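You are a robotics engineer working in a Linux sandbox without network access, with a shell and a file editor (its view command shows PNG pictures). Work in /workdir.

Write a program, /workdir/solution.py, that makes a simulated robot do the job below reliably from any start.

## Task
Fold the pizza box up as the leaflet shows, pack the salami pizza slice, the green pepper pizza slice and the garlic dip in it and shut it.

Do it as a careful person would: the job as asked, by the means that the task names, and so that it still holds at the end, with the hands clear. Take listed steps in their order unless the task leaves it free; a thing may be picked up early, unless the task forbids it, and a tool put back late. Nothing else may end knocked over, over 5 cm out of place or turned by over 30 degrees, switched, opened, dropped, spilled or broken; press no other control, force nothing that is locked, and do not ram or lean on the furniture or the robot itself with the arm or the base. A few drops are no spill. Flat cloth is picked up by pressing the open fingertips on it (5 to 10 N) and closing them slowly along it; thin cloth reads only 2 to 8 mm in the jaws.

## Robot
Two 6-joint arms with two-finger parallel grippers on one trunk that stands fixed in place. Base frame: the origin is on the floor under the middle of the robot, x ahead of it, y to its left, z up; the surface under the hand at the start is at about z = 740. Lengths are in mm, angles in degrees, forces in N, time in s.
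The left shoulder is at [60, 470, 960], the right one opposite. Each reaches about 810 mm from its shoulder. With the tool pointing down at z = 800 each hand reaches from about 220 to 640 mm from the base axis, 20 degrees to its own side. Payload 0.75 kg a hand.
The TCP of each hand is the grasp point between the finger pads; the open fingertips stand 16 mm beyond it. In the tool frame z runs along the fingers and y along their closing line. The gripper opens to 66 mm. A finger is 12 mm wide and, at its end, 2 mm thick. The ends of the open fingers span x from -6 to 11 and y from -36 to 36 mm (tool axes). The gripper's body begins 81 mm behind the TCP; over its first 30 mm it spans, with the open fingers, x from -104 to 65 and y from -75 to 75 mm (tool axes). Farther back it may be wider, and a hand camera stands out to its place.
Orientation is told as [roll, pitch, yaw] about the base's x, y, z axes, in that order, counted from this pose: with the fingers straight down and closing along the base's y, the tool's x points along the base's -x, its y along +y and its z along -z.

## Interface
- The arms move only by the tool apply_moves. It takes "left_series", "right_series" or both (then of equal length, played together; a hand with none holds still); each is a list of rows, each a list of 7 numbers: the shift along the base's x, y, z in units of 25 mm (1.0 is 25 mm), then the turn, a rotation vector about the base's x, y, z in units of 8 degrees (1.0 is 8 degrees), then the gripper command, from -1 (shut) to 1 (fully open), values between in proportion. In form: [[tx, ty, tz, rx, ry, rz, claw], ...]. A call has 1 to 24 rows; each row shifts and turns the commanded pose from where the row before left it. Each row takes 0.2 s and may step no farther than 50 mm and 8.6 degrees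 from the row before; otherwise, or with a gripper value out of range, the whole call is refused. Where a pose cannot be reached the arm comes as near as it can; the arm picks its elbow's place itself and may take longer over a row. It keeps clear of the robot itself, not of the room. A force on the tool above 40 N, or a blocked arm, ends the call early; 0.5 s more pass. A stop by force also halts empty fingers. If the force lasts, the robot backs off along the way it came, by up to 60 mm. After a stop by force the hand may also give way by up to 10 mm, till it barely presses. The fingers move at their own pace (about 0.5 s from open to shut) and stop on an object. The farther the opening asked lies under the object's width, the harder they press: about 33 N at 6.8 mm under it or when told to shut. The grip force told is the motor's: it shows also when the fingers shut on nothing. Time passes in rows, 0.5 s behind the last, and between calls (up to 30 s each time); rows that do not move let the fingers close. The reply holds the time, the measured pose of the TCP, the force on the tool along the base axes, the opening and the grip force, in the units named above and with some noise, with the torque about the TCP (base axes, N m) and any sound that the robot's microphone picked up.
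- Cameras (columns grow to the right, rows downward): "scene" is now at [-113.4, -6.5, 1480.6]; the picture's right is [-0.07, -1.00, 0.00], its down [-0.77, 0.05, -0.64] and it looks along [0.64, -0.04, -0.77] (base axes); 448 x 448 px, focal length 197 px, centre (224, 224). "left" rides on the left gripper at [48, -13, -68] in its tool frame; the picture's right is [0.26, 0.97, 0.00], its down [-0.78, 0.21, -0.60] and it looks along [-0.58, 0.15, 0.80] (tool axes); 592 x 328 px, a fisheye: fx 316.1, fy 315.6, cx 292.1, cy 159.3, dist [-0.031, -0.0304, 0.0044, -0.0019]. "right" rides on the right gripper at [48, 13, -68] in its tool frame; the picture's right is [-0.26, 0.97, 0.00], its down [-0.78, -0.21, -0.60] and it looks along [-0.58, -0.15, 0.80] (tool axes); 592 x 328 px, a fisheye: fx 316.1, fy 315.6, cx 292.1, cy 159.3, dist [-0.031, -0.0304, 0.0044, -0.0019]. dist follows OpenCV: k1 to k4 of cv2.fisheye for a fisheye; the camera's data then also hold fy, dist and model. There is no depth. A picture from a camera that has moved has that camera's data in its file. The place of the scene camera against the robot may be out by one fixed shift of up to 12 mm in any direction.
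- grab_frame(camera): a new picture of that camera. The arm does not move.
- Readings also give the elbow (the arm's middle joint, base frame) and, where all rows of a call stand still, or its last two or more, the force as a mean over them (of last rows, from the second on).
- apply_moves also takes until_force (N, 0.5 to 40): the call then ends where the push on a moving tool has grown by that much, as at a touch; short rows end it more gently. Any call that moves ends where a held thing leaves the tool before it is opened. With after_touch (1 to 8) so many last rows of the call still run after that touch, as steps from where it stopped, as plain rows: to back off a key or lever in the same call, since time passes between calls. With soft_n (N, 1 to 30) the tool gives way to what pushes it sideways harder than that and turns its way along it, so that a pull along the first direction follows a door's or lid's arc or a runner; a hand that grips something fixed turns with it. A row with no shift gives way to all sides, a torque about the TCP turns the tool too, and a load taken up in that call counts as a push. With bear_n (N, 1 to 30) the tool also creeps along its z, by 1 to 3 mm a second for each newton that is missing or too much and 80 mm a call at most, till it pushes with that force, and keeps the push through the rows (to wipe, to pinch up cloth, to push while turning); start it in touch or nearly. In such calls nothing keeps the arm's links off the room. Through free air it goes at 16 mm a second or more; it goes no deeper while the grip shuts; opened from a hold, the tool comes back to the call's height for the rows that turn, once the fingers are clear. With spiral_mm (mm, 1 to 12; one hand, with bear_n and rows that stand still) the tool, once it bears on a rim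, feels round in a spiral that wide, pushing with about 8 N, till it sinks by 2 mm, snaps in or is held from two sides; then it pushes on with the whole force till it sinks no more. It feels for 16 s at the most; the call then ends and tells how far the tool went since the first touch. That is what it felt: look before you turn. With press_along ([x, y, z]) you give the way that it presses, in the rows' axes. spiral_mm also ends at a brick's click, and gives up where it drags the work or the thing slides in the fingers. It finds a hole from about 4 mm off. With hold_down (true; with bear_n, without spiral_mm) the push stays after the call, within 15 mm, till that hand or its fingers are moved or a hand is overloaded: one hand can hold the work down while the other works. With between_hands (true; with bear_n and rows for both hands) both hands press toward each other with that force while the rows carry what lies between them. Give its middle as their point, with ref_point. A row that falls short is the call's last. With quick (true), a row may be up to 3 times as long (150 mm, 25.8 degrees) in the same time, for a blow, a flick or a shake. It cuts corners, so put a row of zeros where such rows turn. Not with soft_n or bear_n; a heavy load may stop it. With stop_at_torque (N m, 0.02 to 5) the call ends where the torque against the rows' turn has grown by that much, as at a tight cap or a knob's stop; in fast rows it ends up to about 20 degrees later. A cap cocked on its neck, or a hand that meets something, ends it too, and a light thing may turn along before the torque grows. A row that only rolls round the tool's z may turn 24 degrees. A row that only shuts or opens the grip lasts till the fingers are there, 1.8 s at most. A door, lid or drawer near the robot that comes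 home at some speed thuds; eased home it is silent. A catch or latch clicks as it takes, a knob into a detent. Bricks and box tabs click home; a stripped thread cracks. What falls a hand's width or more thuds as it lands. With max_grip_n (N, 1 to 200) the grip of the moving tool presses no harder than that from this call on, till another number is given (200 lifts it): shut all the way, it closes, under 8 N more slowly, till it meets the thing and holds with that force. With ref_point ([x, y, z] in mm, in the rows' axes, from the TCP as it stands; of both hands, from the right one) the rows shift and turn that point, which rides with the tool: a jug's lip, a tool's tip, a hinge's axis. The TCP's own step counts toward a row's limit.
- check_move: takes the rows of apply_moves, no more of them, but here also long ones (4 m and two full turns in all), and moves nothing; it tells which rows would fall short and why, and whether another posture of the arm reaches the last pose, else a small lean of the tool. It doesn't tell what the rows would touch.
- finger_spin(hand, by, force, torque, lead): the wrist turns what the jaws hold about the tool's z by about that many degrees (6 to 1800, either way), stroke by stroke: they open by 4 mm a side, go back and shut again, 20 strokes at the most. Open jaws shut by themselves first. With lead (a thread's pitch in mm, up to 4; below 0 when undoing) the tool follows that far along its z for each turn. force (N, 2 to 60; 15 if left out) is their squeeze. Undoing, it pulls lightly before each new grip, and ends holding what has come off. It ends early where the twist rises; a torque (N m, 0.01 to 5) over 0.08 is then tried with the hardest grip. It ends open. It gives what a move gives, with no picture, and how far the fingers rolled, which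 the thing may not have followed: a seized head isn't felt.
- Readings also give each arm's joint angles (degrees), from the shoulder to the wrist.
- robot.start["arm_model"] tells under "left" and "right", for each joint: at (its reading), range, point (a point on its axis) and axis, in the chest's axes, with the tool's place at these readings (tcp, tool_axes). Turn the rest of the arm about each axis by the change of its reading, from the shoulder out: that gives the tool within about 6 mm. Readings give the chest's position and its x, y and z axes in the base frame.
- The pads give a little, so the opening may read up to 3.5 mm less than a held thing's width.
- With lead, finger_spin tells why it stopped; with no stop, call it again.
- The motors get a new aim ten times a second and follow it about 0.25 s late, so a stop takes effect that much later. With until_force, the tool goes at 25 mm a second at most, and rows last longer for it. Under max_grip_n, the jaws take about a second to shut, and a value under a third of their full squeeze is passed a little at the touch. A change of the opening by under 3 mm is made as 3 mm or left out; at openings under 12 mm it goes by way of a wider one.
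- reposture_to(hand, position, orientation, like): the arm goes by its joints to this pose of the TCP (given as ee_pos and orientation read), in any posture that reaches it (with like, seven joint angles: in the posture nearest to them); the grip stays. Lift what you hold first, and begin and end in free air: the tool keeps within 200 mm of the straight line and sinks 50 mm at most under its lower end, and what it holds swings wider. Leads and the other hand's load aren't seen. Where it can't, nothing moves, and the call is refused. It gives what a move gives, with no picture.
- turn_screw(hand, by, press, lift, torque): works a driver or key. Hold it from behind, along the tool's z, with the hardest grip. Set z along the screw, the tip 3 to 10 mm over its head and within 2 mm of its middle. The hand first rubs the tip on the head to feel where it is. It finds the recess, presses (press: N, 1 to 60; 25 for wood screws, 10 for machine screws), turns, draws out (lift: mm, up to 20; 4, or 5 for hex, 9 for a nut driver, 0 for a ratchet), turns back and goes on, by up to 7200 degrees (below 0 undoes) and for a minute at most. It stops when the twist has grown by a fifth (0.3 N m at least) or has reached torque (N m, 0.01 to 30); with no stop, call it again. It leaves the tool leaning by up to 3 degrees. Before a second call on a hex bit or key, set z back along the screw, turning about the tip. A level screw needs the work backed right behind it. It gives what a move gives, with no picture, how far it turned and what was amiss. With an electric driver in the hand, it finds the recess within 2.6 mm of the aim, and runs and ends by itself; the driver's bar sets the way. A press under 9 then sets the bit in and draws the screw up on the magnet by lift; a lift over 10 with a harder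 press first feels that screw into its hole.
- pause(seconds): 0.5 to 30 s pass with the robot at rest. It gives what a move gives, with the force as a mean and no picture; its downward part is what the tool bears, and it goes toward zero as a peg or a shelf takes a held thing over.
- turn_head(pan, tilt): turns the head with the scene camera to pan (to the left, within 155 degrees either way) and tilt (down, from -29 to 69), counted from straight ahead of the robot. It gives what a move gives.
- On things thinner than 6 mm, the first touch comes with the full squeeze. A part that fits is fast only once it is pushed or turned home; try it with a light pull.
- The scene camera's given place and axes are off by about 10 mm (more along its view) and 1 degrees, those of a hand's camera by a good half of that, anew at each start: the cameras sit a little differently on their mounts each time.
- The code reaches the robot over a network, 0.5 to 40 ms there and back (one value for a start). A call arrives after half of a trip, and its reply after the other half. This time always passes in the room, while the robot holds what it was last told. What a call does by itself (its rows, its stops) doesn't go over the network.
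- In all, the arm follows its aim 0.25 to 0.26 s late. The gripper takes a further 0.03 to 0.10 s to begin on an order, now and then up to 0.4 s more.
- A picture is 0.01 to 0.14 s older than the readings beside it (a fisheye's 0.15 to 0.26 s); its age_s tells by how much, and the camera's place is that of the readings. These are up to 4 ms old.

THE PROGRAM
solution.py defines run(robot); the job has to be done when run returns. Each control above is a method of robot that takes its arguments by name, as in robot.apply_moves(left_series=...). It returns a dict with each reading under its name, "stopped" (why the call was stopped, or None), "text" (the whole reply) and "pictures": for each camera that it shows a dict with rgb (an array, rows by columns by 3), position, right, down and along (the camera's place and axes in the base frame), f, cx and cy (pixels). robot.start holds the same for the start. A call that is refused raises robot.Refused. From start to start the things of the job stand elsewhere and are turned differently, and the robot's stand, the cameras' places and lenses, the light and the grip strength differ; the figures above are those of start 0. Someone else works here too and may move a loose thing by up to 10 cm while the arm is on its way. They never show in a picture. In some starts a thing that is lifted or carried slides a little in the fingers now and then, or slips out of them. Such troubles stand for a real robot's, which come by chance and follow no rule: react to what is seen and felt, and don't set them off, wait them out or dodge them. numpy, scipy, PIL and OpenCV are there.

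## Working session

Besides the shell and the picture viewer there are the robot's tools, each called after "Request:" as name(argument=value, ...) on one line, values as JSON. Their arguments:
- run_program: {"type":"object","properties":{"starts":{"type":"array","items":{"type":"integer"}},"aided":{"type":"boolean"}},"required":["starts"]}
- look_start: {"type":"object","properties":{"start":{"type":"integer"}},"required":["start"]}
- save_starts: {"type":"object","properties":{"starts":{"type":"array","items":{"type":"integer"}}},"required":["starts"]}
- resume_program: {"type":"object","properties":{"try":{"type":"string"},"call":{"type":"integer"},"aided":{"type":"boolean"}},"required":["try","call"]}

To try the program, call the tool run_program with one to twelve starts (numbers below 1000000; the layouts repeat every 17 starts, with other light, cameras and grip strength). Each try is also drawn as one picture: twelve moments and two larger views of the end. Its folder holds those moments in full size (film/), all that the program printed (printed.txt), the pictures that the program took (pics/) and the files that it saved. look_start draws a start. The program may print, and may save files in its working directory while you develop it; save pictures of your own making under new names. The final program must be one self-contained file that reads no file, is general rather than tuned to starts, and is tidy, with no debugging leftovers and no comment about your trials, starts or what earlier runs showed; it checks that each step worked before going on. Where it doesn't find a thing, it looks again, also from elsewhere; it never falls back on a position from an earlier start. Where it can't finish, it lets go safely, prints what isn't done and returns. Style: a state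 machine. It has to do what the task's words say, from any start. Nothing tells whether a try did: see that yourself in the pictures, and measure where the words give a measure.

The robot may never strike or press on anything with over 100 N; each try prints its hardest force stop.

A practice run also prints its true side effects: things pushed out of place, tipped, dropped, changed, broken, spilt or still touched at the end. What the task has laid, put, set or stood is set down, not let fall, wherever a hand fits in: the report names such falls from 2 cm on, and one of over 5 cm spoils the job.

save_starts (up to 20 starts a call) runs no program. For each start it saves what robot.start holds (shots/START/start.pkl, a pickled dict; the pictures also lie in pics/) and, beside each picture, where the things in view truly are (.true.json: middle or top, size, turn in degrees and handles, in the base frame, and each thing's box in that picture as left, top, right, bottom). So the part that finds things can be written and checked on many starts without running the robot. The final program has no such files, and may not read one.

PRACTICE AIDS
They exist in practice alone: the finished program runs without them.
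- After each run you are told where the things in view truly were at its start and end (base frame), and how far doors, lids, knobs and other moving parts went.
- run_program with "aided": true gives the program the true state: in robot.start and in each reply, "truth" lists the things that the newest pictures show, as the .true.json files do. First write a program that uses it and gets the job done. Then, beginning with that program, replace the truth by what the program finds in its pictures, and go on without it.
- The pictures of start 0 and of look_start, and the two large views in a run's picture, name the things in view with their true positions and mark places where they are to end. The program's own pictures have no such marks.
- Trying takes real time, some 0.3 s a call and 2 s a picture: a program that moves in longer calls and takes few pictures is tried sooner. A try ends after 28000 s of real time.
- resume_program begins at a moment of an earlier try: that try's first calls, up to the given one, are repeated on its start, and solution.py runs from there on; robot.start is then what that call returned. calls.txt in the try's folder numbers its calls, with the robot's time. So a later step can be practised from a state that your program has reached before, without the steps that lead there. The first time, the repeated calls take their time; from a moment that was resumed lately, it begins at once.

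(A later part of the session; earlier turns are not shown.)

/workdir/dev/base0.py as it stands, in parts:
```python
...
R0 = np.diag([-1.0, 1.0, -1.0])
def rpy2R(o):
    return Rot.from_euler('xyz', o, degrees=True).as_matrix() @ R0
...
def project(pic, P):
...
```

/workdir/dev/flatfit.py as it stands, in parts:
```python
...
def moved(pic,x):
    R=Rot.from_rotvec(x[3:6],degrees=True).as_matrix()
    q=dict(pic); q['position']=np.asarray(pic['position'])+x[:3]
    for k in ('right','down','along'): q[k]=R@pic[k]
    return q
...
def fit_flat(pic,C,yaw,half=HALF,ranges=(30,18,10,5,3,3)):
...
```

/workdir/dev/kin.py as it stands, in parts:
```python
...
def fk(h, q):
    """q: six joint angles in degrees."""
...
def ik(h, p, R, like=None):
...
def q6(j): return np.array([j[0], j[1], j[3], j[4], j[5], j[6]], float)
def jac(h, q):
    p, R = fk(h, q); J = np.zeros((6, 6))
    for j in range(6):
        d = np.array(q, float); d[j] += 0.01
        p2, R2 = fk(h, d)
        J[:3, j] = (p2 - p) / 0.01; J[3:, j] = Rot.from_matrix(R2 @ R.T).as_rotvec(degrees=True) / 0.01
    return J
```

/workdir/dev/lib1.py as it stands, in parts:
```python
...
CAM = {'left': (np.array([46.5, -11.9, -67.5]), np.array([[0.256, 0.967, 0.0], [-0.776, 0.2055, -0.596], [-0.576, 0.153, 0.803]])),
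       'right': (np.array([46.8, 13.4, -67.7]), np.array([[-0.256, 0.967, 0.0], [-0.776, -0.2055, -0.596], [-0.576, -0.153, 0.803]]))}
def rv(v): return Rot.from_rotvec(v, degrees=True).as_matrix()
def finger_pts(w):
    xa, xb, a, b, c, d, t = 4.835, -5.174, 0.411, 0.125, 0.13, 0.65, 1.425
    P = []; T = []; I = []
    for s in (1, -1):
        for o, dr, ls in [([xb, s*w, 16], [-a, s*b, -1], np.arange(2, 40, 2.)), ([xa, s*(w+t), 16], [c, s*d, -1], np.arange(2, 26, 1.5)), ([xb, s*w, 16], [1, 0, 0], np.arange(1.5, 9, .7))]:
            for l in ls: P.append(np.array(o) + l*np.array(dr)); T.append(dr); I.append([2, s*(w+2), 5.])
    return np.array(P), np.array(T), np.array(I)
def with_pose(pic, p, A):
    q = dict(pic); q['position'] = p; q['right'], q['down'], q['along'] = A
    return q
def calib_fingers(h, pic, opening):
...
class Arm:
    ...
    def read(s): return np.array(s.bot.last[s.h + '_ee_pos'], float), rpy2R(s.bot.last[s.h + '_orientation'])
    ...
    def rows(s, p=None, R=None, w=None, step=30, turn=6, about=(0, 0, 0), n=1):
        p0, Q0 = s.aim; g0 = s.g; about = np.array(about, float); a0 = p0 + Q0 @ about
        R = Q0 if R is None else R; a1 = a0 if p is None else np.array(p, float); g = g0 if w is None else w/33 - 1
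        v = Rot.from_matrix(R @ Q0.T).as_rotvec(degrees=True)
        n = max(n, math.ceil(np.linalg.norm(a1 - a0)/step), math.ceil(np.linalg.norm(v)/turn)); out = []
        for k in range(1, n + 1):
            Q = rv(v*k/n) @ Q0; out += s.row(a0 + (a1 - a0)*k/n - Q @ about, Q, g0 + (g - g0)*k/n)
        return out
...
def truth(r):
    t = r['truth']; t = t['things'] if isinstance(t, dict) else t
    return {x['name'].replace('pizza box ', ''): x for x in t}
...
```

Request:
run_program(starts=[3,14,9], aided=true)

```text
start 3: the program ran to its end; ended at 155 s after 171 calls; force stops 0; side effects: none; picture: runs/006_start3/film.png
truly, at the start (base frame, mm): pizza box middle [329.0, -65.0, 741.0], turned -5.0 degrees; salami pizza slice middle [440.0, 452.0, 761.0], turned -89.0 degrees; pizza box inside top [329.0, -63.0, 743.0], turned -5.0 degrees; green pepper pizza slice middle [353.0, 450.0, 761.0], turned 91.0 degrees; garlic dip middle [258.0, 449.0, 764.0], turned -89.0 degrees; pizza box left back ear middle [228.0, 60.0, 741.0], turned to 0.0 degrees (shut 90.0, open 0.0); pizza box back wall middle [339.0, 51.0, 741.0], turned to -0.0 degrees (shut 90.0, open 0.0); pizza box left side middle [218.0, -55.0, 741.0], turned to 0.0 degrees (shut 90.0, open 0.0); pizza box left lid wing middle [248.0, 174.0, 741.0], turned to 0.0 degrees (shut 90.0, open 0.0); pizza box lid middle [349.0, 162.0, 741.0], turned to 0.0 degrees (shut 90.0, open 0.0); pizza serving board middle [348.0, 450.0, 746.0], turned -89.0 degrees; pizza box right back ear middle [449.0, 41.0, 741.0], turned to 0.0 degrees (shut 90.0, open 0.0); pizza box right lid wing middle [450.0, 156.0, 741.0], turned to 0.0 degrees (shut 90.0, open 0.0); pizza box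 lid flap middle [358.0, 268.0, 741.0], turned to 0.0 degrees (shut 90.0, open 0.0); pizza box right side middle [440.0, -74.0, 741.0], turned to 0.0 degrees (shut 90.0, open 0.0); pizza box left front ear middle [208.0, -172.0, 741.0], turned to -0.0 degrees (shut 90.0, open 0.0)
truly, at the end (base frame, mm): pizza box middle [335.0, -65.0, 742.0], turned -4.0 degrees; salami pizza slice middle [440.0, 452.0, 761.0], turned -89.0 degrees; pizza box inside top [335.0, -63.0, 743.0], turned -4.0 degrees; green pepper pizza slice middle [353.0, 450.0, 761.0], turned 91.0 degrees; garlic dip middle [258.0, 449.0, 764.0], turned -89.0 degrees; pizza serving board middle [348.0, 450.0, 746.0], turned -89.0 degrees; pizza box lid flap middle [359.0, 268.0, 742.0], turned to 0.0 degrees (shut 90.0, open 0.0); pizza box inner wall middle [322.0, -236.0, 742.0], turned to 0.0 degrees (shut 90.0, open 0.0); pizza box wall top middle [324.0, -209.0, 742.0], turned to 0.0 degrees (shut 90.0, open 0.0); pizza box front wall middle [326.0, -181.0, 742.0], turned to 0.0 degrees (shut 90.0, open 0.0); pizza box right front ear middle [437.0, -190.0, 742.0], turned to 0.0 degrees (shut 90.0, open 0.0); pizza box lid middle [351.0, 162.0, 741.0], turned to 0.0 degrees (shut 90.0, open 0.0); pizza box left lid wing middle [250.0, 172.0, 742.0], turned to 0.0 degrees (shut 90.0, open 0.0); pizza box left front ear middle [215.0, -174.0, 742.0], turned to 0.0 degrees (shut 90.0, open 0.0); pizza box right lid wing middle [452.0, 158.0, 742.0], turned to 0.0 degrees (shut 90.0, open 0.0); pizza box right side middle [445.0, -73.0, 742.0], turned to 0.0 degrees (shut 90.0, open 0.0)
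truly, parts that move: pizza box left back ear turns from 90 (shut) to 0 (open) degrees: 0 at the start, 0 to 0 on the way, 0 at the end; pizza box back wall turns from 90 (shut) to 0 (open) degrees: -0 at the start, -0 to -0 on the way, -0 at the end; pizza box left side turns from 90 (shut) to 0 (open) degrees: 0 at the start, 0 to 0 on the way, 0 at the end; pizza box left lid wing turns from 90 (shut) to 0 (open) degrees: 0 at the start, 0 to 0 on the way, 0 at the end; pizza box lid turns from 90 (shut) to 0 (open) degrees: 0 at the start, 0 to 0 on the way, 0 at the end; pizza box right back ear turns from 90 (shut) to 0 (open) degrees: 0 at the start, 0 to 0 on the way, 0 at the end; pizza box right lid wing turns from 90 (shut) to 0 (open) degrees: 0 at the start, 0 to 0 on the way, 0 at the end; pizza box lid flap turns from 90 (shut) to 0 (open) degrees: 0 at the start, 0 to 0 on the way, 0 at the end
8998
down 18 tip [ 391.5 -151.6  758.7] err [-0.3 -0.8  0.7] F [1.7, 0.7, 1.7] open 9.5 0.0 box [329.0, -65.0, 741.0] -5.0 0 {}
down 15 tip [ 391.  -151.7  755.5] err [-0.8 -0.9  0.5] F [0.0, -1.5, 1.8] open 9.5 0.2 box [329.0, -65.0, 741.0] -5.0 0 {}
down 12 tip [ 391.6 -151.5  753.1] err [-0.2 -0.7  1.1] F [1.4, 1.1, 1.8] open 9.5 0.0 box [329.0, -65.0, 741.0] -5.0 0 {}
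down 9 tip [ 391.1 -152.1  749.2] err [-0.7 -1.2  0.2] F [-0.4, -0.4, 2.2] open 9.5 0.1 box [329.0, -65.0, 741.0] -5.0 0 {}
down 6 tip [ 390.9 -152.3  746.1] err [-0.9 -1.4  0.1] F [-0.7, -1.2, 1.8] open 9.5 0.1 box [329.0, -65.0, 741.0] -5.0 0 {}
down 3 tip [ 391.2 -151.8  743.6] err [-0.6 -1.   0.6] F [-1.6, -0.6, 1.7] open 9.5 0.1 box [329.0, -65.0, 741.0] -5.0 0 {}
down 0 tip [ 391.1 -152.   743. ] err [-0.7 -1.2  3. ] F [-2.8, -2.0, 6.9] open 9.5 0.0 box [329.0, -65.0, 742.0] -5.0 0 {}
down -3 tip [ 391.3 -152.   743. ] err [-0.5 -1.2  6. ] F [-4.0, -4.3, 13.1] open 9.4 0.0 box [329.0, -65.0, 742.0] -5.0 0 {}
down -6 tip [ 391.7 -151.7  743. ] err [-0.1 -0.9  9. ] F [-5.7, -5.1, 18.5] open 9.0 0.1 box [329.0, -64.0, 742.0] -5.0 0 {}
down -9 tip [ 394.1 -149.6  742.8] err [ 2.2  1.1 11.8] F [-8.5, -7.3, 18.7] open 8.8 0.0 box [331.0, -62.0, 742.0] -5.0 0 {}
calib left [ 1.4 -3.7  4.6 -1.2 -0.2 -0.3] 0.23232531139848167
down 18 tip [419.8 158.2 760.4] err [0.9 0.2 2.4] F [-4.9, 4.0, 1.7] open 9.7 0.1 box [333.0, -62.0, 742.0] -4.0 0 {}
down 15 tip [420.5 157.7 757.1] err [ 1.6 -0.3  2.1] F [-5.0, 3.4, 1.3] open 9.7 0.1 box [333.0, -62.0, 742.0] -4.0 0 {}
down 12 tip [421.1 158.2 753.6] err [2.2 0.2 1.6] F [0.7, -0.9, 2.7] open 9.7 0.0 box [333.0, -62.0, 742.0] -4.0 0 {}
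down 9 tip [420.8 158.4 750.3] err [1.9 0.4 1.3] F [0.0, -0.7, 1.4] open 9.7 0.1 box [333.0, -62.0, 742.0] -4.0 0 {}
down 6 tip [420.8 158.6 748.3] err [1.9 0.6 2.3] F [-0.3, -0.9, 1.4] open 9.7 0.1 box [333.0, -62.0, 742.0] -4.0 0 {}
down 3 tip [420.9 159.1 744.6] err [2.  1.1 1.6] F [-0.1, -0.4, 1.6] open 9.7 0.0 box [333.0, -62.0, 742.0] -4.0 0 {}
down 0 tip [420.8 159.1 742.8] err [1.9 1.1 2.8] F [-1.3, 2.0, 4.7] open 9.7 0.4 box [333.0, -62.0, 742.0] -4.0 0 {}
down -3 tip [420.9 159.1 742.7] err [2.  1.1 5.7] F [-2.8, 2.1, 8.1] open 9.9 1.2 box [333.0, -62.0, 742.0] -4.0 0 {}
down -6 tip [421.1 159.1 742.6] err [2.2 1.1 8.6] F [-4.6, 3.8, 12.2] open 10.1 1.3 box [333.0, -62.0, 742.0] -4.0 0 {}
down -9 tip [424.3 156.7 742.6] err [ 5.3 -1.3 11.6] F [-8.5, 6.1, 15.1] open 10.4 2.3 box [336.0, -65.0, 742.0] -5.0 0 {}

start 14: the program ran to its end; ended at 160 s after 171 calls; force stops 0; side effects: none; picture: runs/006_start14/film.png
truly, at the start (base frame, mm): pizza box middle [358.0, -113.0, 741.0], turned 6.0 degrees; salami pizza slice middle [492.0, 341.0, 761.0], turned -90.0 degrees; pizza box inside top [358.0, -111.0, 743.0], turned 6.0 degrees; green pepper pizza slice middle [405.0, 339.0, 761.0], turned 90.0 degrees; garlic dip middle [310.0, 340.0, 764.0], turned -90.0 degrees; pizza box back wall middle [345.0, 3.0, 741.0], turned to -0.0 degrees (shut 90.0, open 0.0); pizza box right back ear middle [456.0, 15.0, 741.0], turned to 0.0 degrees (shut 90.0, open 0.0); pizza box left back ear middle [235.0, -10.0, 741.0], turned to 0.0 degrees (shut 90.0, open 0.0); pizza box lid middle [333.0, 113.0, 741.0], turned to 0.0 degrees (shut 90.0, open 0.0); pizza serving board middle [400.0, 340.0, 746.0], turned -90.0 degrees; pizza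 box right side middle [469.0, -100.0, 741.0], turned to 0.0 degrees (shut 90.0, open 0.0); pizza box left side middle [248.0, -125.0, 741.0], turned to 0.0 degrees (shut 90.0, open 0.0); pizza box right lid wing middle [433.0, 128.0, 741.0], turned to 0.0 degrees (shut 90.0, open 0.0); pizza box left lid wing middle [232.0, 105.0, 741.0], turned to 0.0 degrees (shut 90.0, open 0.0); pizza box front wall middle [371.0, -228.0, 741.0], turned to -0.0 degrees (shut 90.0, open 0.0); pizza box lid flap middle [321.0, 219.0, 741.0], turned to 0.0 degrees (shut 90.0, open 0.0)
truly, at the end (base frame, mm): pizza box middle [362.0, -114.0, 742.0], turned 5.0 degrees; salami pizza slice middle [492.0, 341.0, 761.0], turned -90.0 degrees; pizza box inside top [362.0, -113.0, 743.0], turned 5.0 degrees; green pepper pizza slice middle [405.0, 339.0, 761.0], turned 90.0 degrees; garlic dip middle [310.0, 340.0, 764.0], turned -90.0 degrees; pizza serving board middle [400.0, 340.0, 746.0], turned -90.0 degrees; pizza box inner wall middle [376.0, -285.0, 742.0], turned to 0.0 degrees (shut 90.0, open 0.0); pizza box wall top middle [374.0, -258.0, 741.0], turned to 0.0 degrees (shut 90.0, open 0.0); pizza box left front ear middle [261.0, -240.0, 742.0], turned to 0.0 degrees (shut 90.0, open 0.0); pizza box front wall middle [371.0, -230.0, 742.0], turned to -0.0 degrees (shut 90.0, open 0.0); pizza box lid flap middle [335.0, 218.0, 742.0], turned to 0.0 degrees (shut 90.0, open 0.0); pizza box right front ear middle [482.0, -222.0, 742.0], turned to 0.0 degrees (shut 90.0, open 0.0); pizza box left side middle [251.0, -123.0, 742.0], turned to 0.0 degrees (shut 90.0, open 0.0); pizza box lid middle [343.0, 112.0, 741.0], turned to 0.0 degrees (shut 90.0, open 0.0); pizza box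 right lid wing middle [444.0, 124.0, 742.0], turned to 0.1 degrees (shut 90.0, open 0.0); pizza box left lid wing middle [242.0, 107.0, 742.0], turned to 0.0 degrees (shut 90.0, open 0.0)
truly, parts that move: pizza box back wall turns from 90 (shut) to 0 (open) degrees: -0 at the start, -0 to -0 on the way, -0 at the end; pizza box right back ear turns from 90 (shut) to 0 (open) degrees: 0 at the start, 0 to 0 on the way, 0 at the end; pizza box left back ear turns from 90 (shut) to 0 (open) degrees: 0 at the start, 0 to 0 on the way, 0 at the end; pizza box lid turns from 90 (shut) to 0 (open) degrees: 0 at the start, 0 to 0 on the way, 0 at the end; pizza box right side turns from 90 (shut) to 0 (open) degrees: 0 at the start, 0 to 0 on the way, 0 at the end; pizza box left side turns from 90 (shut) to 0 (open) degrees: 0 at the start, 0 to 0 on the way, 0 at the end; pizza box right lid wing turns from 90 (shut) to 0 (open) degrees: 0 at the start, 0 to 0.1 on the way, 0.1 at the end; pizza box left lid wing turns from 90 (shut) to 0 (open) degrees: 0 at the start, 0 to 0 on the way, 0 at the end
38.2 -185.7  760.3] err [ 2.  -0.4  2.3] F [1.2, -0.1, 1.8] open 9.5 0.1 box [358.0, -113.0, 741.0] 6.0 0 {}
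down 15 tip [ 437.9 -185.4  757. ] err [ 1.7 -0.1  2. ] F [0.5, 0.4, 2.2] open 9.5 0.1 box [358.0, -113.0, 741.0] 6.0 0 {}
down 12 tip [ 437.8 -185.5  754.6] err [ 1.6 -0.2  2.6] F [2.2, 1.3, 2.6] open 9.5 0.1 box [358.0, -113.0, 741.0] 6.0 0 {}
down 9 tip [ 437.3 -186.1  750.2] err [ 1.1 -0.8  1.2] F [-0.1, 0.1, 2.3] open 9.5 0.0 box [358.0, -113.0, 741.0] 6.0 0 {}
down 6 tip [ 437.2 -186.2  747.2] err [ 1.  -0.9  1.2] F [0.0, -1.2, 2.5] open 9.5 0.1 box [358.0, -113.0, 741.0] 6.0 0 {}
down 3 tip [ 437.4 -186.   744.5] err [ 1.2 -0.7  1.5] F [-0.1, -0.5, 2.2] open 9.5 0.0 box [358.0, -113.0, 741.0] 6.0 0 {}
down 0 tip [ 437.5 -185.9  743.9] err [ 1.3 -0.6  3.9] F [-2.0, -1.0, 5.9] open 9.9 0.8 box [358.0, -113.0, 741.0] 6.0 0 {}
down -3 tip [ 437.7 -185.9  743.9] err [ 1.5 -0.6  6.9] F [-3.6, -3.5, 10.1] open 9.9 1.0 box [358.0, -113.0, 741.0] 6.0 0 {}
down -6 tip [ 437.9 -185.9  743.9] err [ 1.7 -0.6  9.9] F [-5.6, -5.3, 15.6] open 10.2 1.8 box [358.0, -113.0, 741.0] 6.0 0 {}
down -9 tip [ 441.1 -183.7  743.7] err [ 4.8  1.6 12.7] F [-9.7, -7.6, 18.2] open 10.5 2.9 box [361.0, -111.0, 741.0] 7.0 0 {}
calib left [ 0.8 -1.4 -8.  -0.4  0.1 -0.4] 0.21859324795408835
down 18 tip [401.  121.2 757.1] err [-2.6 -1.8 -0.9] F [-0.7, 0.9, 2.1] open 9.9 0.0 box [356.0, -110.0, 742.0] 6.0 0 {}
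down 15 tip [400.3 122.1 754.6] err [-3.2 -1.  -0.4] F [-0.5, 1.2, 2.3] open 9.9 0.1 box [356.0, -110.0, 742.0] 6.0 0 {}
down 12 tip [399.9 122.2 751.4] err [-3.6 -0.9 -0.6] F [-1.7, 1.3, 2.3] open 9.9 0.1 box [356.0, -110.0, 742.0] 6.0 0 {}
down 9 tip [400.  122.2 748.8] err [-3.5 -0.9 -0.2] F [-1.1, 0.8, 2.3] open 9.9 0.0 box [356.0, -110.0, 742.0] 6.0 0 {}
down 6 tip [399.7 122.2 745.8] err [-3.8 -0.9 -0.2] F [-0.3, 2.4, 2.0] open 9.9 0.0 box [356.0, -110.0, 742.0] 6.0 0 {}
down 3 tip [400.3 122.3 743.4] err [-3.2 -0.8  0.4] F [-1.2, 2.2, 2.1] open 9.9 0.0 box [356.0, -110.0, 742.0] 6.0 0 {}
down 0 tip [400.6 122.  743.1] err [-2.9 -1.1  3.1] F [-0.9, 0.5, 4.5] open 9.9 0.1 box [356.0, -110.0, 742.0] 6.0 0 {}
down -3 tip [400.7 122.  743. ] err [-2.8 -1.1  6. ] F [-3.2, 4.3, 9.6] open 9.9 0.1 box [356.0, -110.0, 742.0] 6.0 0 {}
down -6 tip [400.8 122.  743. ] err [-2.7 -1.1  9. ] F [-6.2, 6.0, 15.6] open 9.5 0.0 box [356.0, -110.0, 742.0] 6.0 0 {}
down -9 tip [403.3 119.  743.2] err [-0.3 -3.9 12.2] F [-6.8, 8.9, 18.7] open 9.2 0.2 box [358.0, -113.0, 742.0] 6.0 0 {}

start 9: the program ran to its end; ended at 157 s after 171 calls; force stops 0; side effects: none; picture: runs/006_start9/film.png
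truly, at the start (base frame, mm): pizza box middle [322.0, -167.0, 741.0], turned 12.0 degrees; salami pizza slice middle [489.0, 345.0, 761.0], turned -90.0 degrees; pizza box inside top [322.0, -166.0, 743.0], turned 12.0 degrees; green pepper pizza slice middle [402.0, 344.0, 761.0], turned 90.0 degrees; garlic dip middle [307.0, 345.0, 764.0], turned -90.0 degrees; pizza box right back ear middle [408.0, -32.0, 741.0], turned to 0.0 degrees (shut 90.0, open 0.0); pizza box right lid wing middle [375.0, 79.0, 741.0], turned to 0.0 degrees (shut 90.0, open 0.0); pizza box back wall middle [299.0, -53.0, 741.0], turned to -0.0 degrees (shut 90.0, open 0.0); pizza box lid middle [277.0, 55.0, 741.0], turned to -0.0 degrees (shut 90.0, open 0.0); pizza serving board middle [397.0, 344.0, 746.0], turned -90.0 degrees; pizza box right side middle [431.0, -145.0, 741.0], turned to 0.0 degrees (shut 90.0, open 0.0); pizza box left lid wing middle [177.0, 38.0, 741.0], turned to 0.0 degrees (shut 90.0, open 0.0); pizza box left back ear middle [190.0, -76.0, 741.0], turned to 0.0 degrees (shut 90.0, open 0.0); pizza box lid flap middle [255.0, 160.0, 741.0], turned to 0.0 degrees (shut 90.0, open 0.0); pizza box left side middle [213.0, -190.0, 741.0], turned to -0.0 degrees (shut 90.0, open 0.0); pizza box right front ear middle [455.0, -260.0, 741.0], turned to -0.0 degrees (shut 90.0, open 0.0)
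truly, at the end (base frame, mm): pizza box middle [322.0, -171.0, 742.0], turned 12.0 degrees; salami pizza slice middle [489.0, 345.0, 761.0], turned -90.0 degrees; pizza box inside top [321.0, -169.0, 743.0], turned 12.0 degrees; green pepper pizza slice middle [402.0, 344.0, 761.0], turned 90.0 degrees; garlic dip middle [307.0, 345.0, 764.0], turned -90.0 degrees; pizza serving board middle [397.0, 344.0, 746.0], turned -90.0 degrees; pizza box inner wall middle [357.0, -339.0, 741.0], turned to 0.0 degrees (shut 90.0, open 0.0); pizza box wall top middle [351.0, -312.0, 741.0], turned to 0.0 degrees (shut 90.0, open 0.0); pizza box front wall middle [346.0, -284.0, 741.0], turned to 0.0 degrees (shut 90.0, open 0.0); pizza box left front ear middle [237.0, -309.0, 742.0], turned to 0.0 degrees (shut 90.0, open 0.0); pizza box right front ear middle [455.0, -263.0, 742.0], turned to 0.0 degrees (shut 90.0, open 0.0); pizza box left side middle [213.0, -194.0, 742.0], turned to 0.0 degrees (shut 90.0, open 0.0); pizza box lid flap middle [252.0, 156.0, 742.0], turned to 0.0 degrees (shut 90.0, open 0.0); pizza box right side middle [430.0, -148.0, 742.0], turned to 0.0 degrees (shut 90.0, open 0.0); pizza box right lid wing middle [373.0, 76.0, 742.0], turned to 0.1 degrees (shut 90.0, open 0.0)
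truly, parts that move: pizza box right back ear turns from 90 (shut) to 0 (open) degrees: 0 at the start, 0 to 0 on the way, 0 at the end; pizza box right lid wing turns from 90 (shut) to 0 (open) degrees: 0 at the start, 0 to 0.1 on the way, 0.1 at the end; pizza box back wall turns from 90 (shut) to 0 (open) degrees: -0 at the start, -0 to -0 on the way, -0 at the end; pizza box lid turns from 90 (shut) to 0 (open) degrees: -0 at the start, -0 to -0 on the way, 0 at the end; pizza box right side turns from 90 (shut) to 0 (open) degrees: 0 at the start, 0 to 0 on the way, 0 at the end; pizza box left lid wing turns from 90 (shut) to 0 (open) degrees: 0 at the start, 0 to 0 on the way, 0 at the end; pizza box left back ear turns from 90 (shut) to 0 (open) degrees: 0 at the start, 0 to 0 on the way, 0 at the end; pizza box lid flap turns from 90 (shut) to 0 (open) degrees: 0 at the start, 0 to 0 on the way, 0 at the end
1.2] F [-4.2, -3.6, 1.3] open 10.4 0.1 box [322.0, -167.0, 741.0] 12.0 0 {}
down 15 tip [ 407.5 -231.8  756.7] err [ 0.5 -1.2  1.7] F [-4.1, -3.2, 2.8] open 10.4 0.1 box [322.0, -167.0, 741.0] 12.0 0 {}
down 12 tip [ 407.5 -231.1  753.1] err [ 0.4 -0.6  1.1] F [0.7, 0.7, 2.2] open 10.4 0.1 box [322.0, -167.0, 741.0] 12.0 0 {}
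down 9 tip [ 406.5 -231.9  749.4] err [-0.5 -1.3  0.4] F [0.5, 1.0, 3.1] open 10.4 0.0 box [322.0, -167.0, 741.0] 12.0 0 {}
down 6 tip [ 406.6 -231.7  747.4] err [-0.4 -1.2  1.4] F [0.4, 0.5, 2.4] open 10.4 0.1 box [322.0, -167.0, 741.0] 12.0 0 {}
down 3 tip [ 406.1 -232.2  744.8] err [-0.9 -1.6  1.8] F [-0.7, -0.2, 4.0] open 10.4 0.5 box [322.0, -167.0, 741.0] 12.0 0 {}
down 0 tip [ 406.5 -232.1  744.6] err [-0.5 -1.5  4.6] F [-2.0, -1.3, 8.9] open 10.6 1.3 box [322.0, -167.0, 741.0] 12.0 0 {}
down -3 tip [ 406.7 -231.8  744.4] err [-0.3 -1.3  7.4] F [-4.4, -2.7, 15.8] open 10.9 2.4 box [322.0, -167.0, 741.0] 12.0 0 {}
down -6 tip [ 407.  -231.8  744.4] err [-0.  -1.3 10.4] F [-4.8, -3.1, 20.9] open 11.5 3.9 box [322.0, -167.0, 741.0] 12.0 0 {}
down -9 tip [ 409.1 -230.6  744.3] err [ 2.  -0.1 13.3] F [-10.2, -7.5, 26.6] open 11.8 4.6 box [324.0, -166.0, 742.0] 12.0 0 {}
calib left [-5.2 -4.1 -4.1 -0.6 -0.  -0. ] 0.24217430435123433
down 18 tip [341.7  71.  761. ] err [-1.  -1.3  3. ] F [1.4, -1.2, 1.4] open 10.1 0.0 box [322.0, -167.0, 742.0] 11.0 0 {}
down 15 tip [341.1  71.7 757.2] err [-1.6 -0.7  2.2] F [0.4, 1.4, 1.4] open 10.1 0.1 box [322.0, -167.0, 742.0] 11.0 0 {}
down 12 tip [341.5  71.3 755.2] err [-1.2 -1.   3.2] F [1.2, -0.5, 2.3] open 10.1 0.1 box [322.0, -167.0, 742.0] 11.0 0 {}
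down 9 tip [341.2  72.  751. ] err [-1.4 -0.4  2. ] F [-1.0, 0.4, 2.1] open 10.1 0.0 box [322.0, -167.0, 742.0] 11.0 0 {}
down 6 tip [341.3  71.4 748.3] err [-1.4 -0.9  2.3] F [0.6, 0.3, 2.0] open 10.1 0.0 box [322.0, -167.0, 742.0] 11.0 0 {}
down 3 tip [341.3  71.6 745.8] err [-1.4 -0.7  2.8] F [0.1, 0.9, 2.2] open 10.1 0.1 box [322.0, -167.0, 742.0] 11.0 0 {}
down 0 tip [341.3  71.5 742.5] err [-1.4 -0.8  2.5] F [1.2, 0.2, 2.4] open 10.1 0.0 box [322.0, -167.0, 742.0] 11.0 0 {}
down -3 tip [341.4  71.4 742. ] err [-1.3 -0.9  5. ] F [-0.1, 0.0, 5.5] open 10.1 0.0 box [322.0, -167.0, 742.0] 11.0 0 {}
down -6 tip [341.5  71.3 742. ] err [-1.2 -1.   8. ] F [-1.2, 3.2, 10.7] open 10.1 0.0 box [322.0, -167.0, 742.0] 11.0 0 {}
down -9 tip [342.9  69.4 742.1] err [ 0.2 -2.9 11.1] F [-5.7, 8.8, 13.4] open 10.1 0.0 box [323.0, -169.0, 742.0] 11.0 0 {}
```

```bash
cd /workdir/dev; cat > an8.py <<'EOF'
for f in 'base0 kin flatfit lib1'.split(): exec(open(f+'.py').read())
import pickle
np.set_printoptions(precision=2,suppress=True,linewidth=200)
def fpts(m,w):
    xa,xb,a,b,c,d,t,w0=m; w=w+w0
    P=[];T=[];I=[]
    for s in (1,-1):
        inside=np.array([2,s*(w+2),5.])
        for o,dr,ls in [([xb,s*w,16],[-a,s*b,-1],np.arange(2,40,2.)),([xa,s*(w+t),16],[c,s*d,-1],np.arange(2,20,1.)),([xb,s*w,16],[(xa-xb)/10,0,0],np.arange(1.5,9,.7))]:
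            for l in ls: P.append(np.array(o)+l*np.array(dr)); T.append(dr); I.append(inside)
    return np.array(P),np.array(T),np.array(I)
def normals(q,m,w):
    P,T,I=fpts(m,w); a=project(q,P); t=project(q,P+T*.1)-a; t/=np.linalg.norm(t,axis=1)[:,None]; n=np.c_[t[:,1],-t[:,0]]
    ins=project(q,I); n*=-np.sign(((ins-a)*n).sum(1))[:,None]
    return a,n
m=np.array([4.835, -5.174, 0.411, 0.125, 0.13, 0.65, 1.425,0])
D=[];X=[]
for st in (3,14,9):
    L=pickle.load(open(f'../runs/006_start{st}/log.pkl','rb'))
    for h in ('right','left'):
        ps=[]
        for n,kw,r in L:
            if n=='apply_moves': last=r
            if n=='grab_frame' and h in r['pictures']: ps.append((r['pictures'][h],last[h+'_opening']))
        p,A=calib_fingers(h,*ps[0]); p0,A0=CAM[h]; u,_,vt=np.linalg.svd(A0); A0=u@vt
        X.append(np.r_[p-p0,Rot.from_matrix(A.T@A0).as_rotvec(degrees=True)])
        print([o for _,o in ps[:6]])
        for pic,o in ps[:4]+ps[5:6]: D.append((with_pose(pic,p0,A0),o/2,cv2.GaussianBlur(pic['rgb'].astype(np.float32).max(2),(0,0),0.8),len(X)-1))
z=np.r_[m,np.concatenate(X)]
for it,rg in enumerate((8,4,2,2)):
    M=[]
    for q,w,g,k in D:
        a,n=normals(moved(q,z[8+6*k:14+6*k]),z[:8],w); s=np.arange(-rg-1,rg+1.01,.25); S=a[:,None]+n[:,None]*s[None,:,None]
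        v=map_coordinates(g,[S[...,1]-.5,S[...,0]-.5],order=1,mode='nearest'); gr=v[:,8:]-v[:,:-8]; j=gr.argmax(1); ok=(gr.max(1)>15)&(a[:,1]<324)&(a[:,0]>3)&(a[:,0]<588)
        M.append((a+n*s[4:-4][j][:,None],n,ok))
    def res(z,split=False):
        out=[((project(moved(q,z[8+6*k:14+6*k]),fpts(z[:8],w)[0])-e)*n).sum(1)*ok for (q,w,g,k),(e,n,ok) in zip(D,M)]
        return out if split else np.r_[np.concatenate(out),(z[8:].reshape(-1,6)/[5,5,5,.4,.4,.4]).ravel()*.5]
    z=least_squares(res,z,loss='cauchy',f_scale=0.7,max_nfev=15,x_scale='jac').x
    print(np.round(z[:8],3).tolist())
print(z[8:].reshape(-1,6)); print([np.median(abs(r[mm[2]])).round(2).item() for r,mm in zip(res(z,True),M)])
EOF
time python3 an8.py
```

```text
calib right [-7.45 -2.12 -3.43  0.02  0.46  0.43] 0.22483053564938998
[66.1, 50.0, 34.9, 20.0, 7.9, 66.1]
calib left [ 1.44 -3.65  4.62 -1.21 -0.22 -0.32] 0.23232531139848167
[66.1, 50.0, 34.9, 20.0, 7.9, 65.9]
calib right [ 5.72 -3.48  1.71  0.4  -0.12  0.34] 0.23207692042431277
[66.0, 50.0, 35.0, 20.1, 8.2, 66.0]
calib left [ 0.78 -1.45 -7.98 -0.44  0.07 -0.43] 0.21859324795408835
[66.0, 50.0, 35.0, 20.1, 8.2, 66.0]
calib right [-6.23 -3.96 -7.33  0.29  0.49  0.13] 0.23436424095519248
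[66.1, 50.1, 35.0, 19.9, 8.1, 66.1]
calib left [-5.22 -4.13 -4.13 -0.62 -0.01 -0.04] 0.24217430435123433
[66.1, 50.1, 35.0, 19.9, 8.1, 66.1]
[6.416, -3.43, 0.354, 0.099, 0.221, 0.389, 1.997, -0.018]
[6.543, -3.341, 0.356, 0.1, 0.204, 0.438, 1.883, -0.021]
[6.539, -3.349, 0.357, 0.1, 0.203, 0.44, 1.894, -0.021]
[6.542, -3.351, 0.356, 0.1, 0.202, 0.442, 1.887, -0.019]
[[-4.7  -2.82 -3.03 -0.37 -0.1   0.4 ]
 [ 3.18 -2.5   4.21 -0.54 -0.11 -0.17]
 [ 6.91 -3.91  0.92  0.11  0.41  0.35]
 [ 2.71 -0.81 -8.2  -0.07  0.1  -0.45]
 [-3.72 -4.38 -6.9   0.06  0.09  0.12]
 [-2.7  -3.15 -4.01 -0.07 -0.38  0.04]]
[0.23, 0.24, 0.25, 0.24, 0.23, 0.23, 0.02, 0.23, 0.25, 0.24, 0.24, 0.24, 0.24, 0.26, 0.24, 0.24, 0.01, 0.25, 0.25, 0.24, 0.03, 0.22, 0.24, 0.25, 0.03, 0.24, 0.12, 0.24, 0.25, 0.24]
real	0m9.402s
user	0m11.746s
sys	0m0.240s
```

```bash
cd /workdir/dev; sed -i 's/xa, xb, a, b, c, d, t = .*/xa, xb, a, b, c, d, t = 5.7, -4.2, 0.356, 0.1, 0.202, 0.442, 1.89/; s/np.arange(2, 26, 1.5)), (\[xb/np.arange(2, 20, 1.)), ([xb/' lib1.py; cat > an9.py <<'EOF'
for f in 'base0 kin flatfit lib1'.split(): exec(open(f+'.py').read())
import pickle
np.set_printoptions(precision=1,suppress=True,linewidth=200)
out={}
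for st in (3,14,9):
    L=pickle.load(open(f'../runs/006_start{st}/log.pkl','rb'))
    for h in ('right','left'):
        cam=None; tag=None; rows=[]; qprev=None
        for n,kw,r in L:
            if n=='note': tag=kw[0]
            if n=='apply_moves': last=r
            if n=='grab_frame' and h in r['pictures']:
                pic=r['pictures'][h]
                if cam is None: cam=calib_fingers(h,pic,last[h+'_opening'])
                if tag:
                    p=np.array(last[h+'_ee_pos']); R=rpy2R(last[h+'_orientation']); b=truth(r).get('pizza box',None) or b
                    q=with_pose(pic,p+R@cam[0],cam[1]@R.T); x,nn,rr=fit_flat(q,b['centre'],b['yaw']); q=moved(q,x)
                    Rt=np.array([q['right'],q['down'],q['along']]).T@cam[1]; pt=q['position']-Rt@cam[0]
                    qq=ik(h,p,R); rows.append((tag,qq,pt,Rt,nn,rr,q,b))
                    qt=ik(h,pt,Rt,qq)
                    if st==3: print(tag,qq.round(),'dp',pt-p,'drot',Rot.from_matrix(Rt@R.T).as_rotvec(degrees=True),'tool',Rot.from_matrix(R.T@Rt).as_rotvec(degrees=True),'dq',qt-qq if qt is not None else 0,nn,round(rr,1))
            if n=='grab_frame': tag=None
        out[st,h]=(cam,rows)
pickle.dump(out,open('cal.pkl','wb'))
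EOF
time python3 an9.py
```

```text
calib right [-5.4 -2.8 -3.1 -0.4 -0.2  0.4] 0.201135340530451
cal [52. 50. 56. 23. 89. 84.] dp [-5.6  4.8  1.3] drot [ 2.4  0.1 -1.5] tool [-2.3  1.7  0.3] dq [ 0.1 -1.9  3.5  2.  -3.7 -0.4] 64 0.0
cal [53. 44. 72. 14. 79. 74.] dp [-1.5  9.8 -0.7] drot [ 1.5  0.9 -2.1] tool [-1.5  1.8  1.4] dq [ 0.   0.7 -1.   2.1 -0.6  1.1] 75 0.1
cal [ 41.  19. 119.  48.  41.  20.] dp [-0.   3.3  2.3] drot [ 0.9 -1.1 -2.4] tool [-1.8 -1.6  1.4] dq [ 0.7 -1.   1.4  2.3 -2.7  0. ] 88 0.2
cal [ 39.  27. 102.  37.  58.  22.] dp [1.1 5.6 4.1] drot [ 1.3  0.  -2.2] tool [-2.  -0.6  1.5] dq [ 0.1 -0.5  0.5  1.9 -1.3  0.6] 91 0.0
cal [62. 52. 53.  1. 95. 56.] dp [-5.6  5.4 -2. ] drot [ 1.8  0.8 -1.4] tool [-2.1  0.9  0.8] dq [ 0.1 -0.5  1.2  1.9 -1.9  1. ] 89 0.0
cal [49. 39. 83. 19. 74. 25.] dp [-4.   7.4  1.3] drot [ 1.2  0.1 -1.7] tool [-1.8 -0.4  1.1] dq [ 0.4 -0.4  0.6  1.6 -1.4  1. ] 62 0.4
cal [42. 26. 92. 26. 74.  7.] dp [-3.2  4.8  2.7] drot [ 1.7 -0.2 -1.8] tool [-1.9 -1.4  0.9] dq [ 0.2 -1.1  1.6  1.9 -2.1  0.3] 149 0.5
cal [52. 33. 84.  5. 83. 15.] dp [-7.1  2.2 -2.2] drot [ 2.  -0.4 -0.8] tool [-1.6 -1.5  0.2] dq [ 0.4 -1.5  2.8  1.3 -3.1  0.3] 64 0.1
cal [ 49.  56.  53.   7. 107.   4.] dp [-2.9  4.4 -0.9] drot [ 1.5  1.  -1. ] tool [-2.1 -0.4 -0.3] dq [-0.2 -0.1  0.3  2.  -0.7  0.1] 50 0.0
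cal [ 29.   4. 121.  28.  63. -41.] dp [ 3.1 -0.1  1.4] drot [ 1.7 -0.2 -1.6] tool [-0.6 -2.1  1. ] dq [-1.1 -0.4  0.7  1.9 -0.9 -1. ] 158 0.0
cal [ 50.  11. 105.   1.  69. -16.] dp [-1.6  3.5  0.4] drot [ 1.9  0.8 -1. ] tool [-1.6 -1.5  0.8] dq [-0.5 -0.4  0.4  2.  -1.  -0.4] 160 0.0
cal [ 42.  42.  77.  15.  85. -38.] dp [-0.8  2.2 -1. ] drot [ 1.9  0.3 -1.3] tool [-1.  -2.1  0.3] dq [-0.5 -0.5  1.2  1.9 -1.6 -0.6] 75 0.0
cal [ 40.  29.  83.   4.  91. -46.] dp [-1.9  3.4  0.3] drot [ 1.8 -0.1 -1. ] tool [-0.2 -2.   0.3] dq [-0.2 -0.8  1.   1.5 -1.4  0.1] 135 0.1
cal [ 51.  19. 106.   1.  57. -44.] dp [-1.3  2.8  0.6] drot [ 1.8  0.2 -1.3] tool [-0.  -1.9  1.3] dq [-0.3 -0.6  0.8  1.6 -1.5  0.1] 144 0.0
cal [ 43.  22.  97.   3.  74. -64.] dp [-2.1  3.6  0. ] drot [ 1.8  0.  -1.2] tool [ 0.4 -1.9  0.8] dq [-0.2 -0.6  0.8  1.6 -1.4  0.2] 126 0.0
cal [ 37.  54.  49.  11. 103. -78.] dp [-0.5  2.9 -2.3] drot [ 2.  -0.1 -0.7] tool [ 0.9 -1.9 -0.3] dq [-0.3 -0.8  1.9  1.5 -2.3 -0.5] 112 0.0
cal [ 49.  20. 109.  -9.  48. -70.] dp [-2.8  0.7  0.7] drot [ 1.8 -0.3 -1.4] tool [ 1.2 -1.2  1.6] dq [-0.1 -1.   1.5  0.9 -2.1  1. ] 83 0.1
cal [ 41.  32.  81.   5.  74. -96.] dp [-0.7  2.2  0.7] drot [ 1.9 -0.6 -1.1] tool [ 1.9 -1.   0.8] dq [-0.2 -1.   1.6  1.2 -2.3  0.2] 152 0.0
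cal [  36.   47.   56.    3.   99. -109.] dp [-0.1  1.5 -1.1] drot [ 2.  -0.6 -0.6] tool [ 2.1 -0.7  0. ] dq [-0.4 -1.3  2.2  1.2 -2.7 -0.2] 167 0.0
cal [  43.   14.  116.   -7.   35. -107.] dp [0.9 0.9 1.5] drot [ 1.8 -0.5 -1.2] tool [1.6 0.  1.6] dq [-0.3 -0.6  0.9  0.9 -1.9  0.5] 181 0.1
cal [  51.   31.   90.   -4.   54. -112.] dp [0.9 3.  0.4] drot [ 2.   0.  -0.9] tool [ 1.8 -0.5  1.1] dq [-0.4 -0.3  0.6  1.4 -1.8 -0. ] 163 0.0
cal [  47.   41.   63.   -6.   86. -127.] dp [-1.1  2.5 -0.9] drot [ 2.2 -0.4 -0.8] tool [2.3 0.  0.7] dq [-0.2 -1.2  2.1  1.3 -2.7  0.4] 132 0.0
cal [ 44.  36.  92.  -0.  52. -41.] dp [-0.3  0.2 -1.3] drot [ 2.2 -0.1 -1.2] tool [-0.1 -2.2  1.2] dq [-0.6 -0.7  1.7  2.  -2.5 -0.7] 43 0.1
touch [ 44.  39.  93.  -0.  49. -40.] dp [ 0.4  0.6 -1.1] drot [ 1.7  0.3 -1.4] tool [-0.4 -1.6  1.4] dq [-0.6 -0.2  0.8  1.9 -1.5 -0.5] 23 0.1
touch [ 44.  39.  92.  -0.  48. -40.] dp [-0.1  1.2 -1. ] drot [ 1.7  0.2 -1.3] tool [-0.4 -1.7  1.3] dq [-0.5 -0.3  0.9  1.9 -1.6 -0.5] 23 0.0
calib left [ 2.5 -3.1  4.4 -0.8 -0.3 -0.4] 0.05286655270230085
cal [61. 45. 64. -2. 80. 86.] dp [-0.7 -1.5  0.3] drot [ 0.6 -0.2  2.1] tool [-0.5 -0.1 -2.1] dq [ 0.2  0.6 -1.2 -0.1  1.1  2.3] 121 0.4
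cal [45. 46. 68. 19. 84. 45.] dp [-4.   0.4  0.9] drot [ 1.2 -0.1  1.4] tool [-0.5 -0.2 -1.8] dq [ 0.4 -0.6  0.9 -0.3 -0.2  2.1] 73 0.1
cal [ 49.  47.  55.  11. 107.  34.] dp [-2.6  1.9  1.9] drot [ 1.2 -0.1  1.5] tool [-0.3  0.4 -1.9] dq [ 0.1 -0.5  0.7  0.   0.3  1.9] 128 0.5
cal [ 57.  50.  55.   4. 109.  22.] dp [-2.7  0.6  1.3] drot [ 1.8 -0.8  1.2] tool [-1.   0.6 -2. ] dq [ 0.4  0.2 -0.4 -0.4  1.   2.2] 131 0.4
cal [ 49.  50.  47.   6. 113.  -6.] dp [1.8 2.7 2.3] drot [1.5 0.8 1.9] tool [ 0.8  1.4 -2. ] dq [-0.5  1.1 -2.1  0.5  2.4  1.8] 119 0.0
cal [ 33.  14. 112.  23.  62. -55.] dp [-2.5  1.1 -1.7] drot [1.1 1.1 1.2] tool [ 0.6  0.9 -1.7] dq [ 0.2  0.4 -0.1 -0.4  0.8  1.9] 172 0.3
cal [ 23.  11. 111.  15.  67. -79.] dp [-2.6  1.4 -1.2] drot [1.2 0.9 1.3] tool [ 0.7  0.8 -1.6] dq [ 0.2  0.2  0.  -0.6  0.6  2.1] 255 0.0
cal [ 48.  44.  64.  -7.  98. -66.] dp [1.6 2.9 0.7] drot [ 1.2 -0.1  1.7] tool [ 0.9  0.5 -1.7] dq [-0.3  0.6 -0.8 -0.2  1.3  1.4] 92 0.5
cal [ 43.  24.  98.  -6.  62. -90.] dp [-1.   1.2 -0.4] drot [0.7 0.1 1.9] tool [ 0.8  0.3 -1.9] dq [ 0.1  0.2 -0.2 -0.4  0.8  2.2] 116 0.4
cal [  33.   51.   35.    0.  110. -122.] dp [-2.5  2.9  1.3] drot [ 1.3 -0.5  2. ] tool [ 0.7  0.6 -2.3] dq [ 0.2 -1.2  2.  -0.8 -0.6  2.2] 208 0.1
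cal [ 41.  38.  88.   1.  54. -54.] dp [-0.6  0.5 -2. ] drot [0.9 1.1 1.5] tool [ 1.1  0.8 -1.5] dq [-0.   0.9 -1.2  0.1  1.7  1.5] 50 0.1
touch [ 41.  41.  88.  -1.  51. -54.] dp [-10.9  12.7   6.1] drot [ 0.9 -2.2  1.7] tool [-2.1  1.1 -1.7] dq [ 0.6 -3.6  5.9 -3.  -3.2  4.4] 35 0.0
touch [ 41.  41.  87.  -1.  51. -54.] dp [ 0.1 -0.1  0.6] drot [0.8 0.1 0.6] tool [ 0.1  0.8 -0.6] dq [ 0.2  0.3 -0.7 -0.7  1.   1.3] 39 0.0
calib right [ 6.2 -3.8  1.1  0.2  0.2  0.4] 0.20419336973231522
calib left [ 2.1 -0.8 -8.  -0.1 -0.1 -0.5] 0.207143277601696
calib right [-4.4 -4.2 -6.8  0.1  0.   0.1] 0.026790505759121386
calib left [-3.5 -3.3 -4.  -0.1 -0.5 -0. ] 0.12989907660532987
real	0m6.664s
user	0m7.191s
sys	0m0.344s
```

```bash
cd /workdir/dev; cat > an10.py <<'EOF'
for f in 'base0 kin flatfit lib1'.split(): exec(open(f+'.py').read())
import pickle
np.set_printoptions(precision=2,suppress=True,linewidth=200)
for run in ['004_start3','006_start3','006_start14','006_start9']:
  L=pickle.load(open(f'../runs/{run}/log.pkl','rb'))
  for h in ('right','left'):
    s=L[0][2]; p=np.array(s[h+'_ee_pos'])+[0,0,10]; R=R0.copy(); D=[]
    for name,kw,r in L[1:]:
        if name!='apply_moves' or h+'_series' not in kw: continue
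        for row in kw[h+'_series']:
            p=p+25*np.array(row[:3]); R=rv(8*np.array(row[3:6]))@R
        q=q6(r[h+'_joint angles']); qc=ik(h,p,R,q)
        if qc is None or len(D)>160: break
        D.append((q,qc-q,np.array(r[h+'_wrist_force']),np.array(r[h+'_moment'])))
    if len(D)<20: continue
    for mode in ('wrist','tcp'):
        T=[];E=[]
        for q,e,F,M in D:
            J=jac(h,q); pp,Rr=fk(h,q)
            Jv=J[:3]*180/np.pi/1000
            if mode=='wrist': Jv=Jv+np.cross(J[3:].T,-Rr[:,2]*0.1998).T
            T.append(Jv.T@F+J[3:].T@M); E.append(e)
        T=np.array(T);E=np.array(E); dT=np.diff(T,axis=0); dE=np.diff(E,axis=0)
        small=np.abs(np.diff([d[0] for d in D],axis=0)).max(1)<3
        k=[-(dT[small,j]@dE[small,j])/(dE[small,j]@dE[small,j])*180/np.pi for j in range(6)]
        print(run,h,mode,small.sum(),np.array(k).round(),np.array([np.corrcoef(dT[small,j],dE[small,j])[0,1] for j in range(6)]))
EOF
python3 an10.py
```

```text
004_start3 right wrist 134 [44. 76. 37. -4.  4.  7.] [-0.23 -0.48 -0.38  0.2  -0.16 -0.4 ]
004_start3 right tcp 134 [ 44.  16.  87.   1. -20.   7.] [-0.23 -0.11 -0.49 -0.01  0.13 -0.4 ]
006_start3 right wrist 43 [38. 92. 66.  9.  4.  8.] [-0.46 -0.9  -0.79 -0.72 -0.26 -0.54]
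006_start3 right tcp 43 [ 29.  -1. 189.  24. -76.   8.] [-0.38  0.01 -0.85 -0.45  0.28 -0.54]
006_start3 left wrist 32 [ 44. 110.  74.  12.   3.   8.] [-0.56 -0.94 -0.85 -0.85 -0.09 -0.58]
006_start3 left tcp 32 [ 44.   7. 187.  30. -30.   8.] [-0.4  -0.14 -0.78 -0.59  0.04 -0.58]
006_start14 right wrist 43 [ 40. 105.  73.  11.   4.   6.] [-0.52 -0.92 -0.78 -0.74 -0.18 -0.54]
006_start14 right tcp 43 [ 34.  29. 172.   9.  37.   6.] [-0.37 -0.39 -0.75 -0.21 -0.14 -0.54]
006_start14 left wrist 32 [28. 89. 52.  9.  5.  7.] [-0.27 -0.89 -0.79 -0.66 -0.35 -0.63]
006_start14 left tcp 32 [  42.    1.  157.    2. -102.    7.] [-0.24 -0.06 -0.85 -0.04  0.37 -0.63]
006_start9 right wrist 44 [26. 90. 83.  9.  7.  6.] [-0.41 -0.9  -0.85 -0.55 -0.34 -0.48]
006_start9 right tcp 44 [ 28.  20. 207.  13.  14.   6.] [-0.34 -0.35 -0.93 -0.26 -0.06 -0.48]
006_start9 left wrist 32 [20. 91. 51. 11.  7. 10.] [-0.31 -0.88 -0.75 -0.8  -0.43 -0.76]
006_start9 left tcp 32 [ 20.  12. 169.   1. -66.  10.] [-0.2  -0.17 -0.84 -0.02  0.23 -0.76]
```

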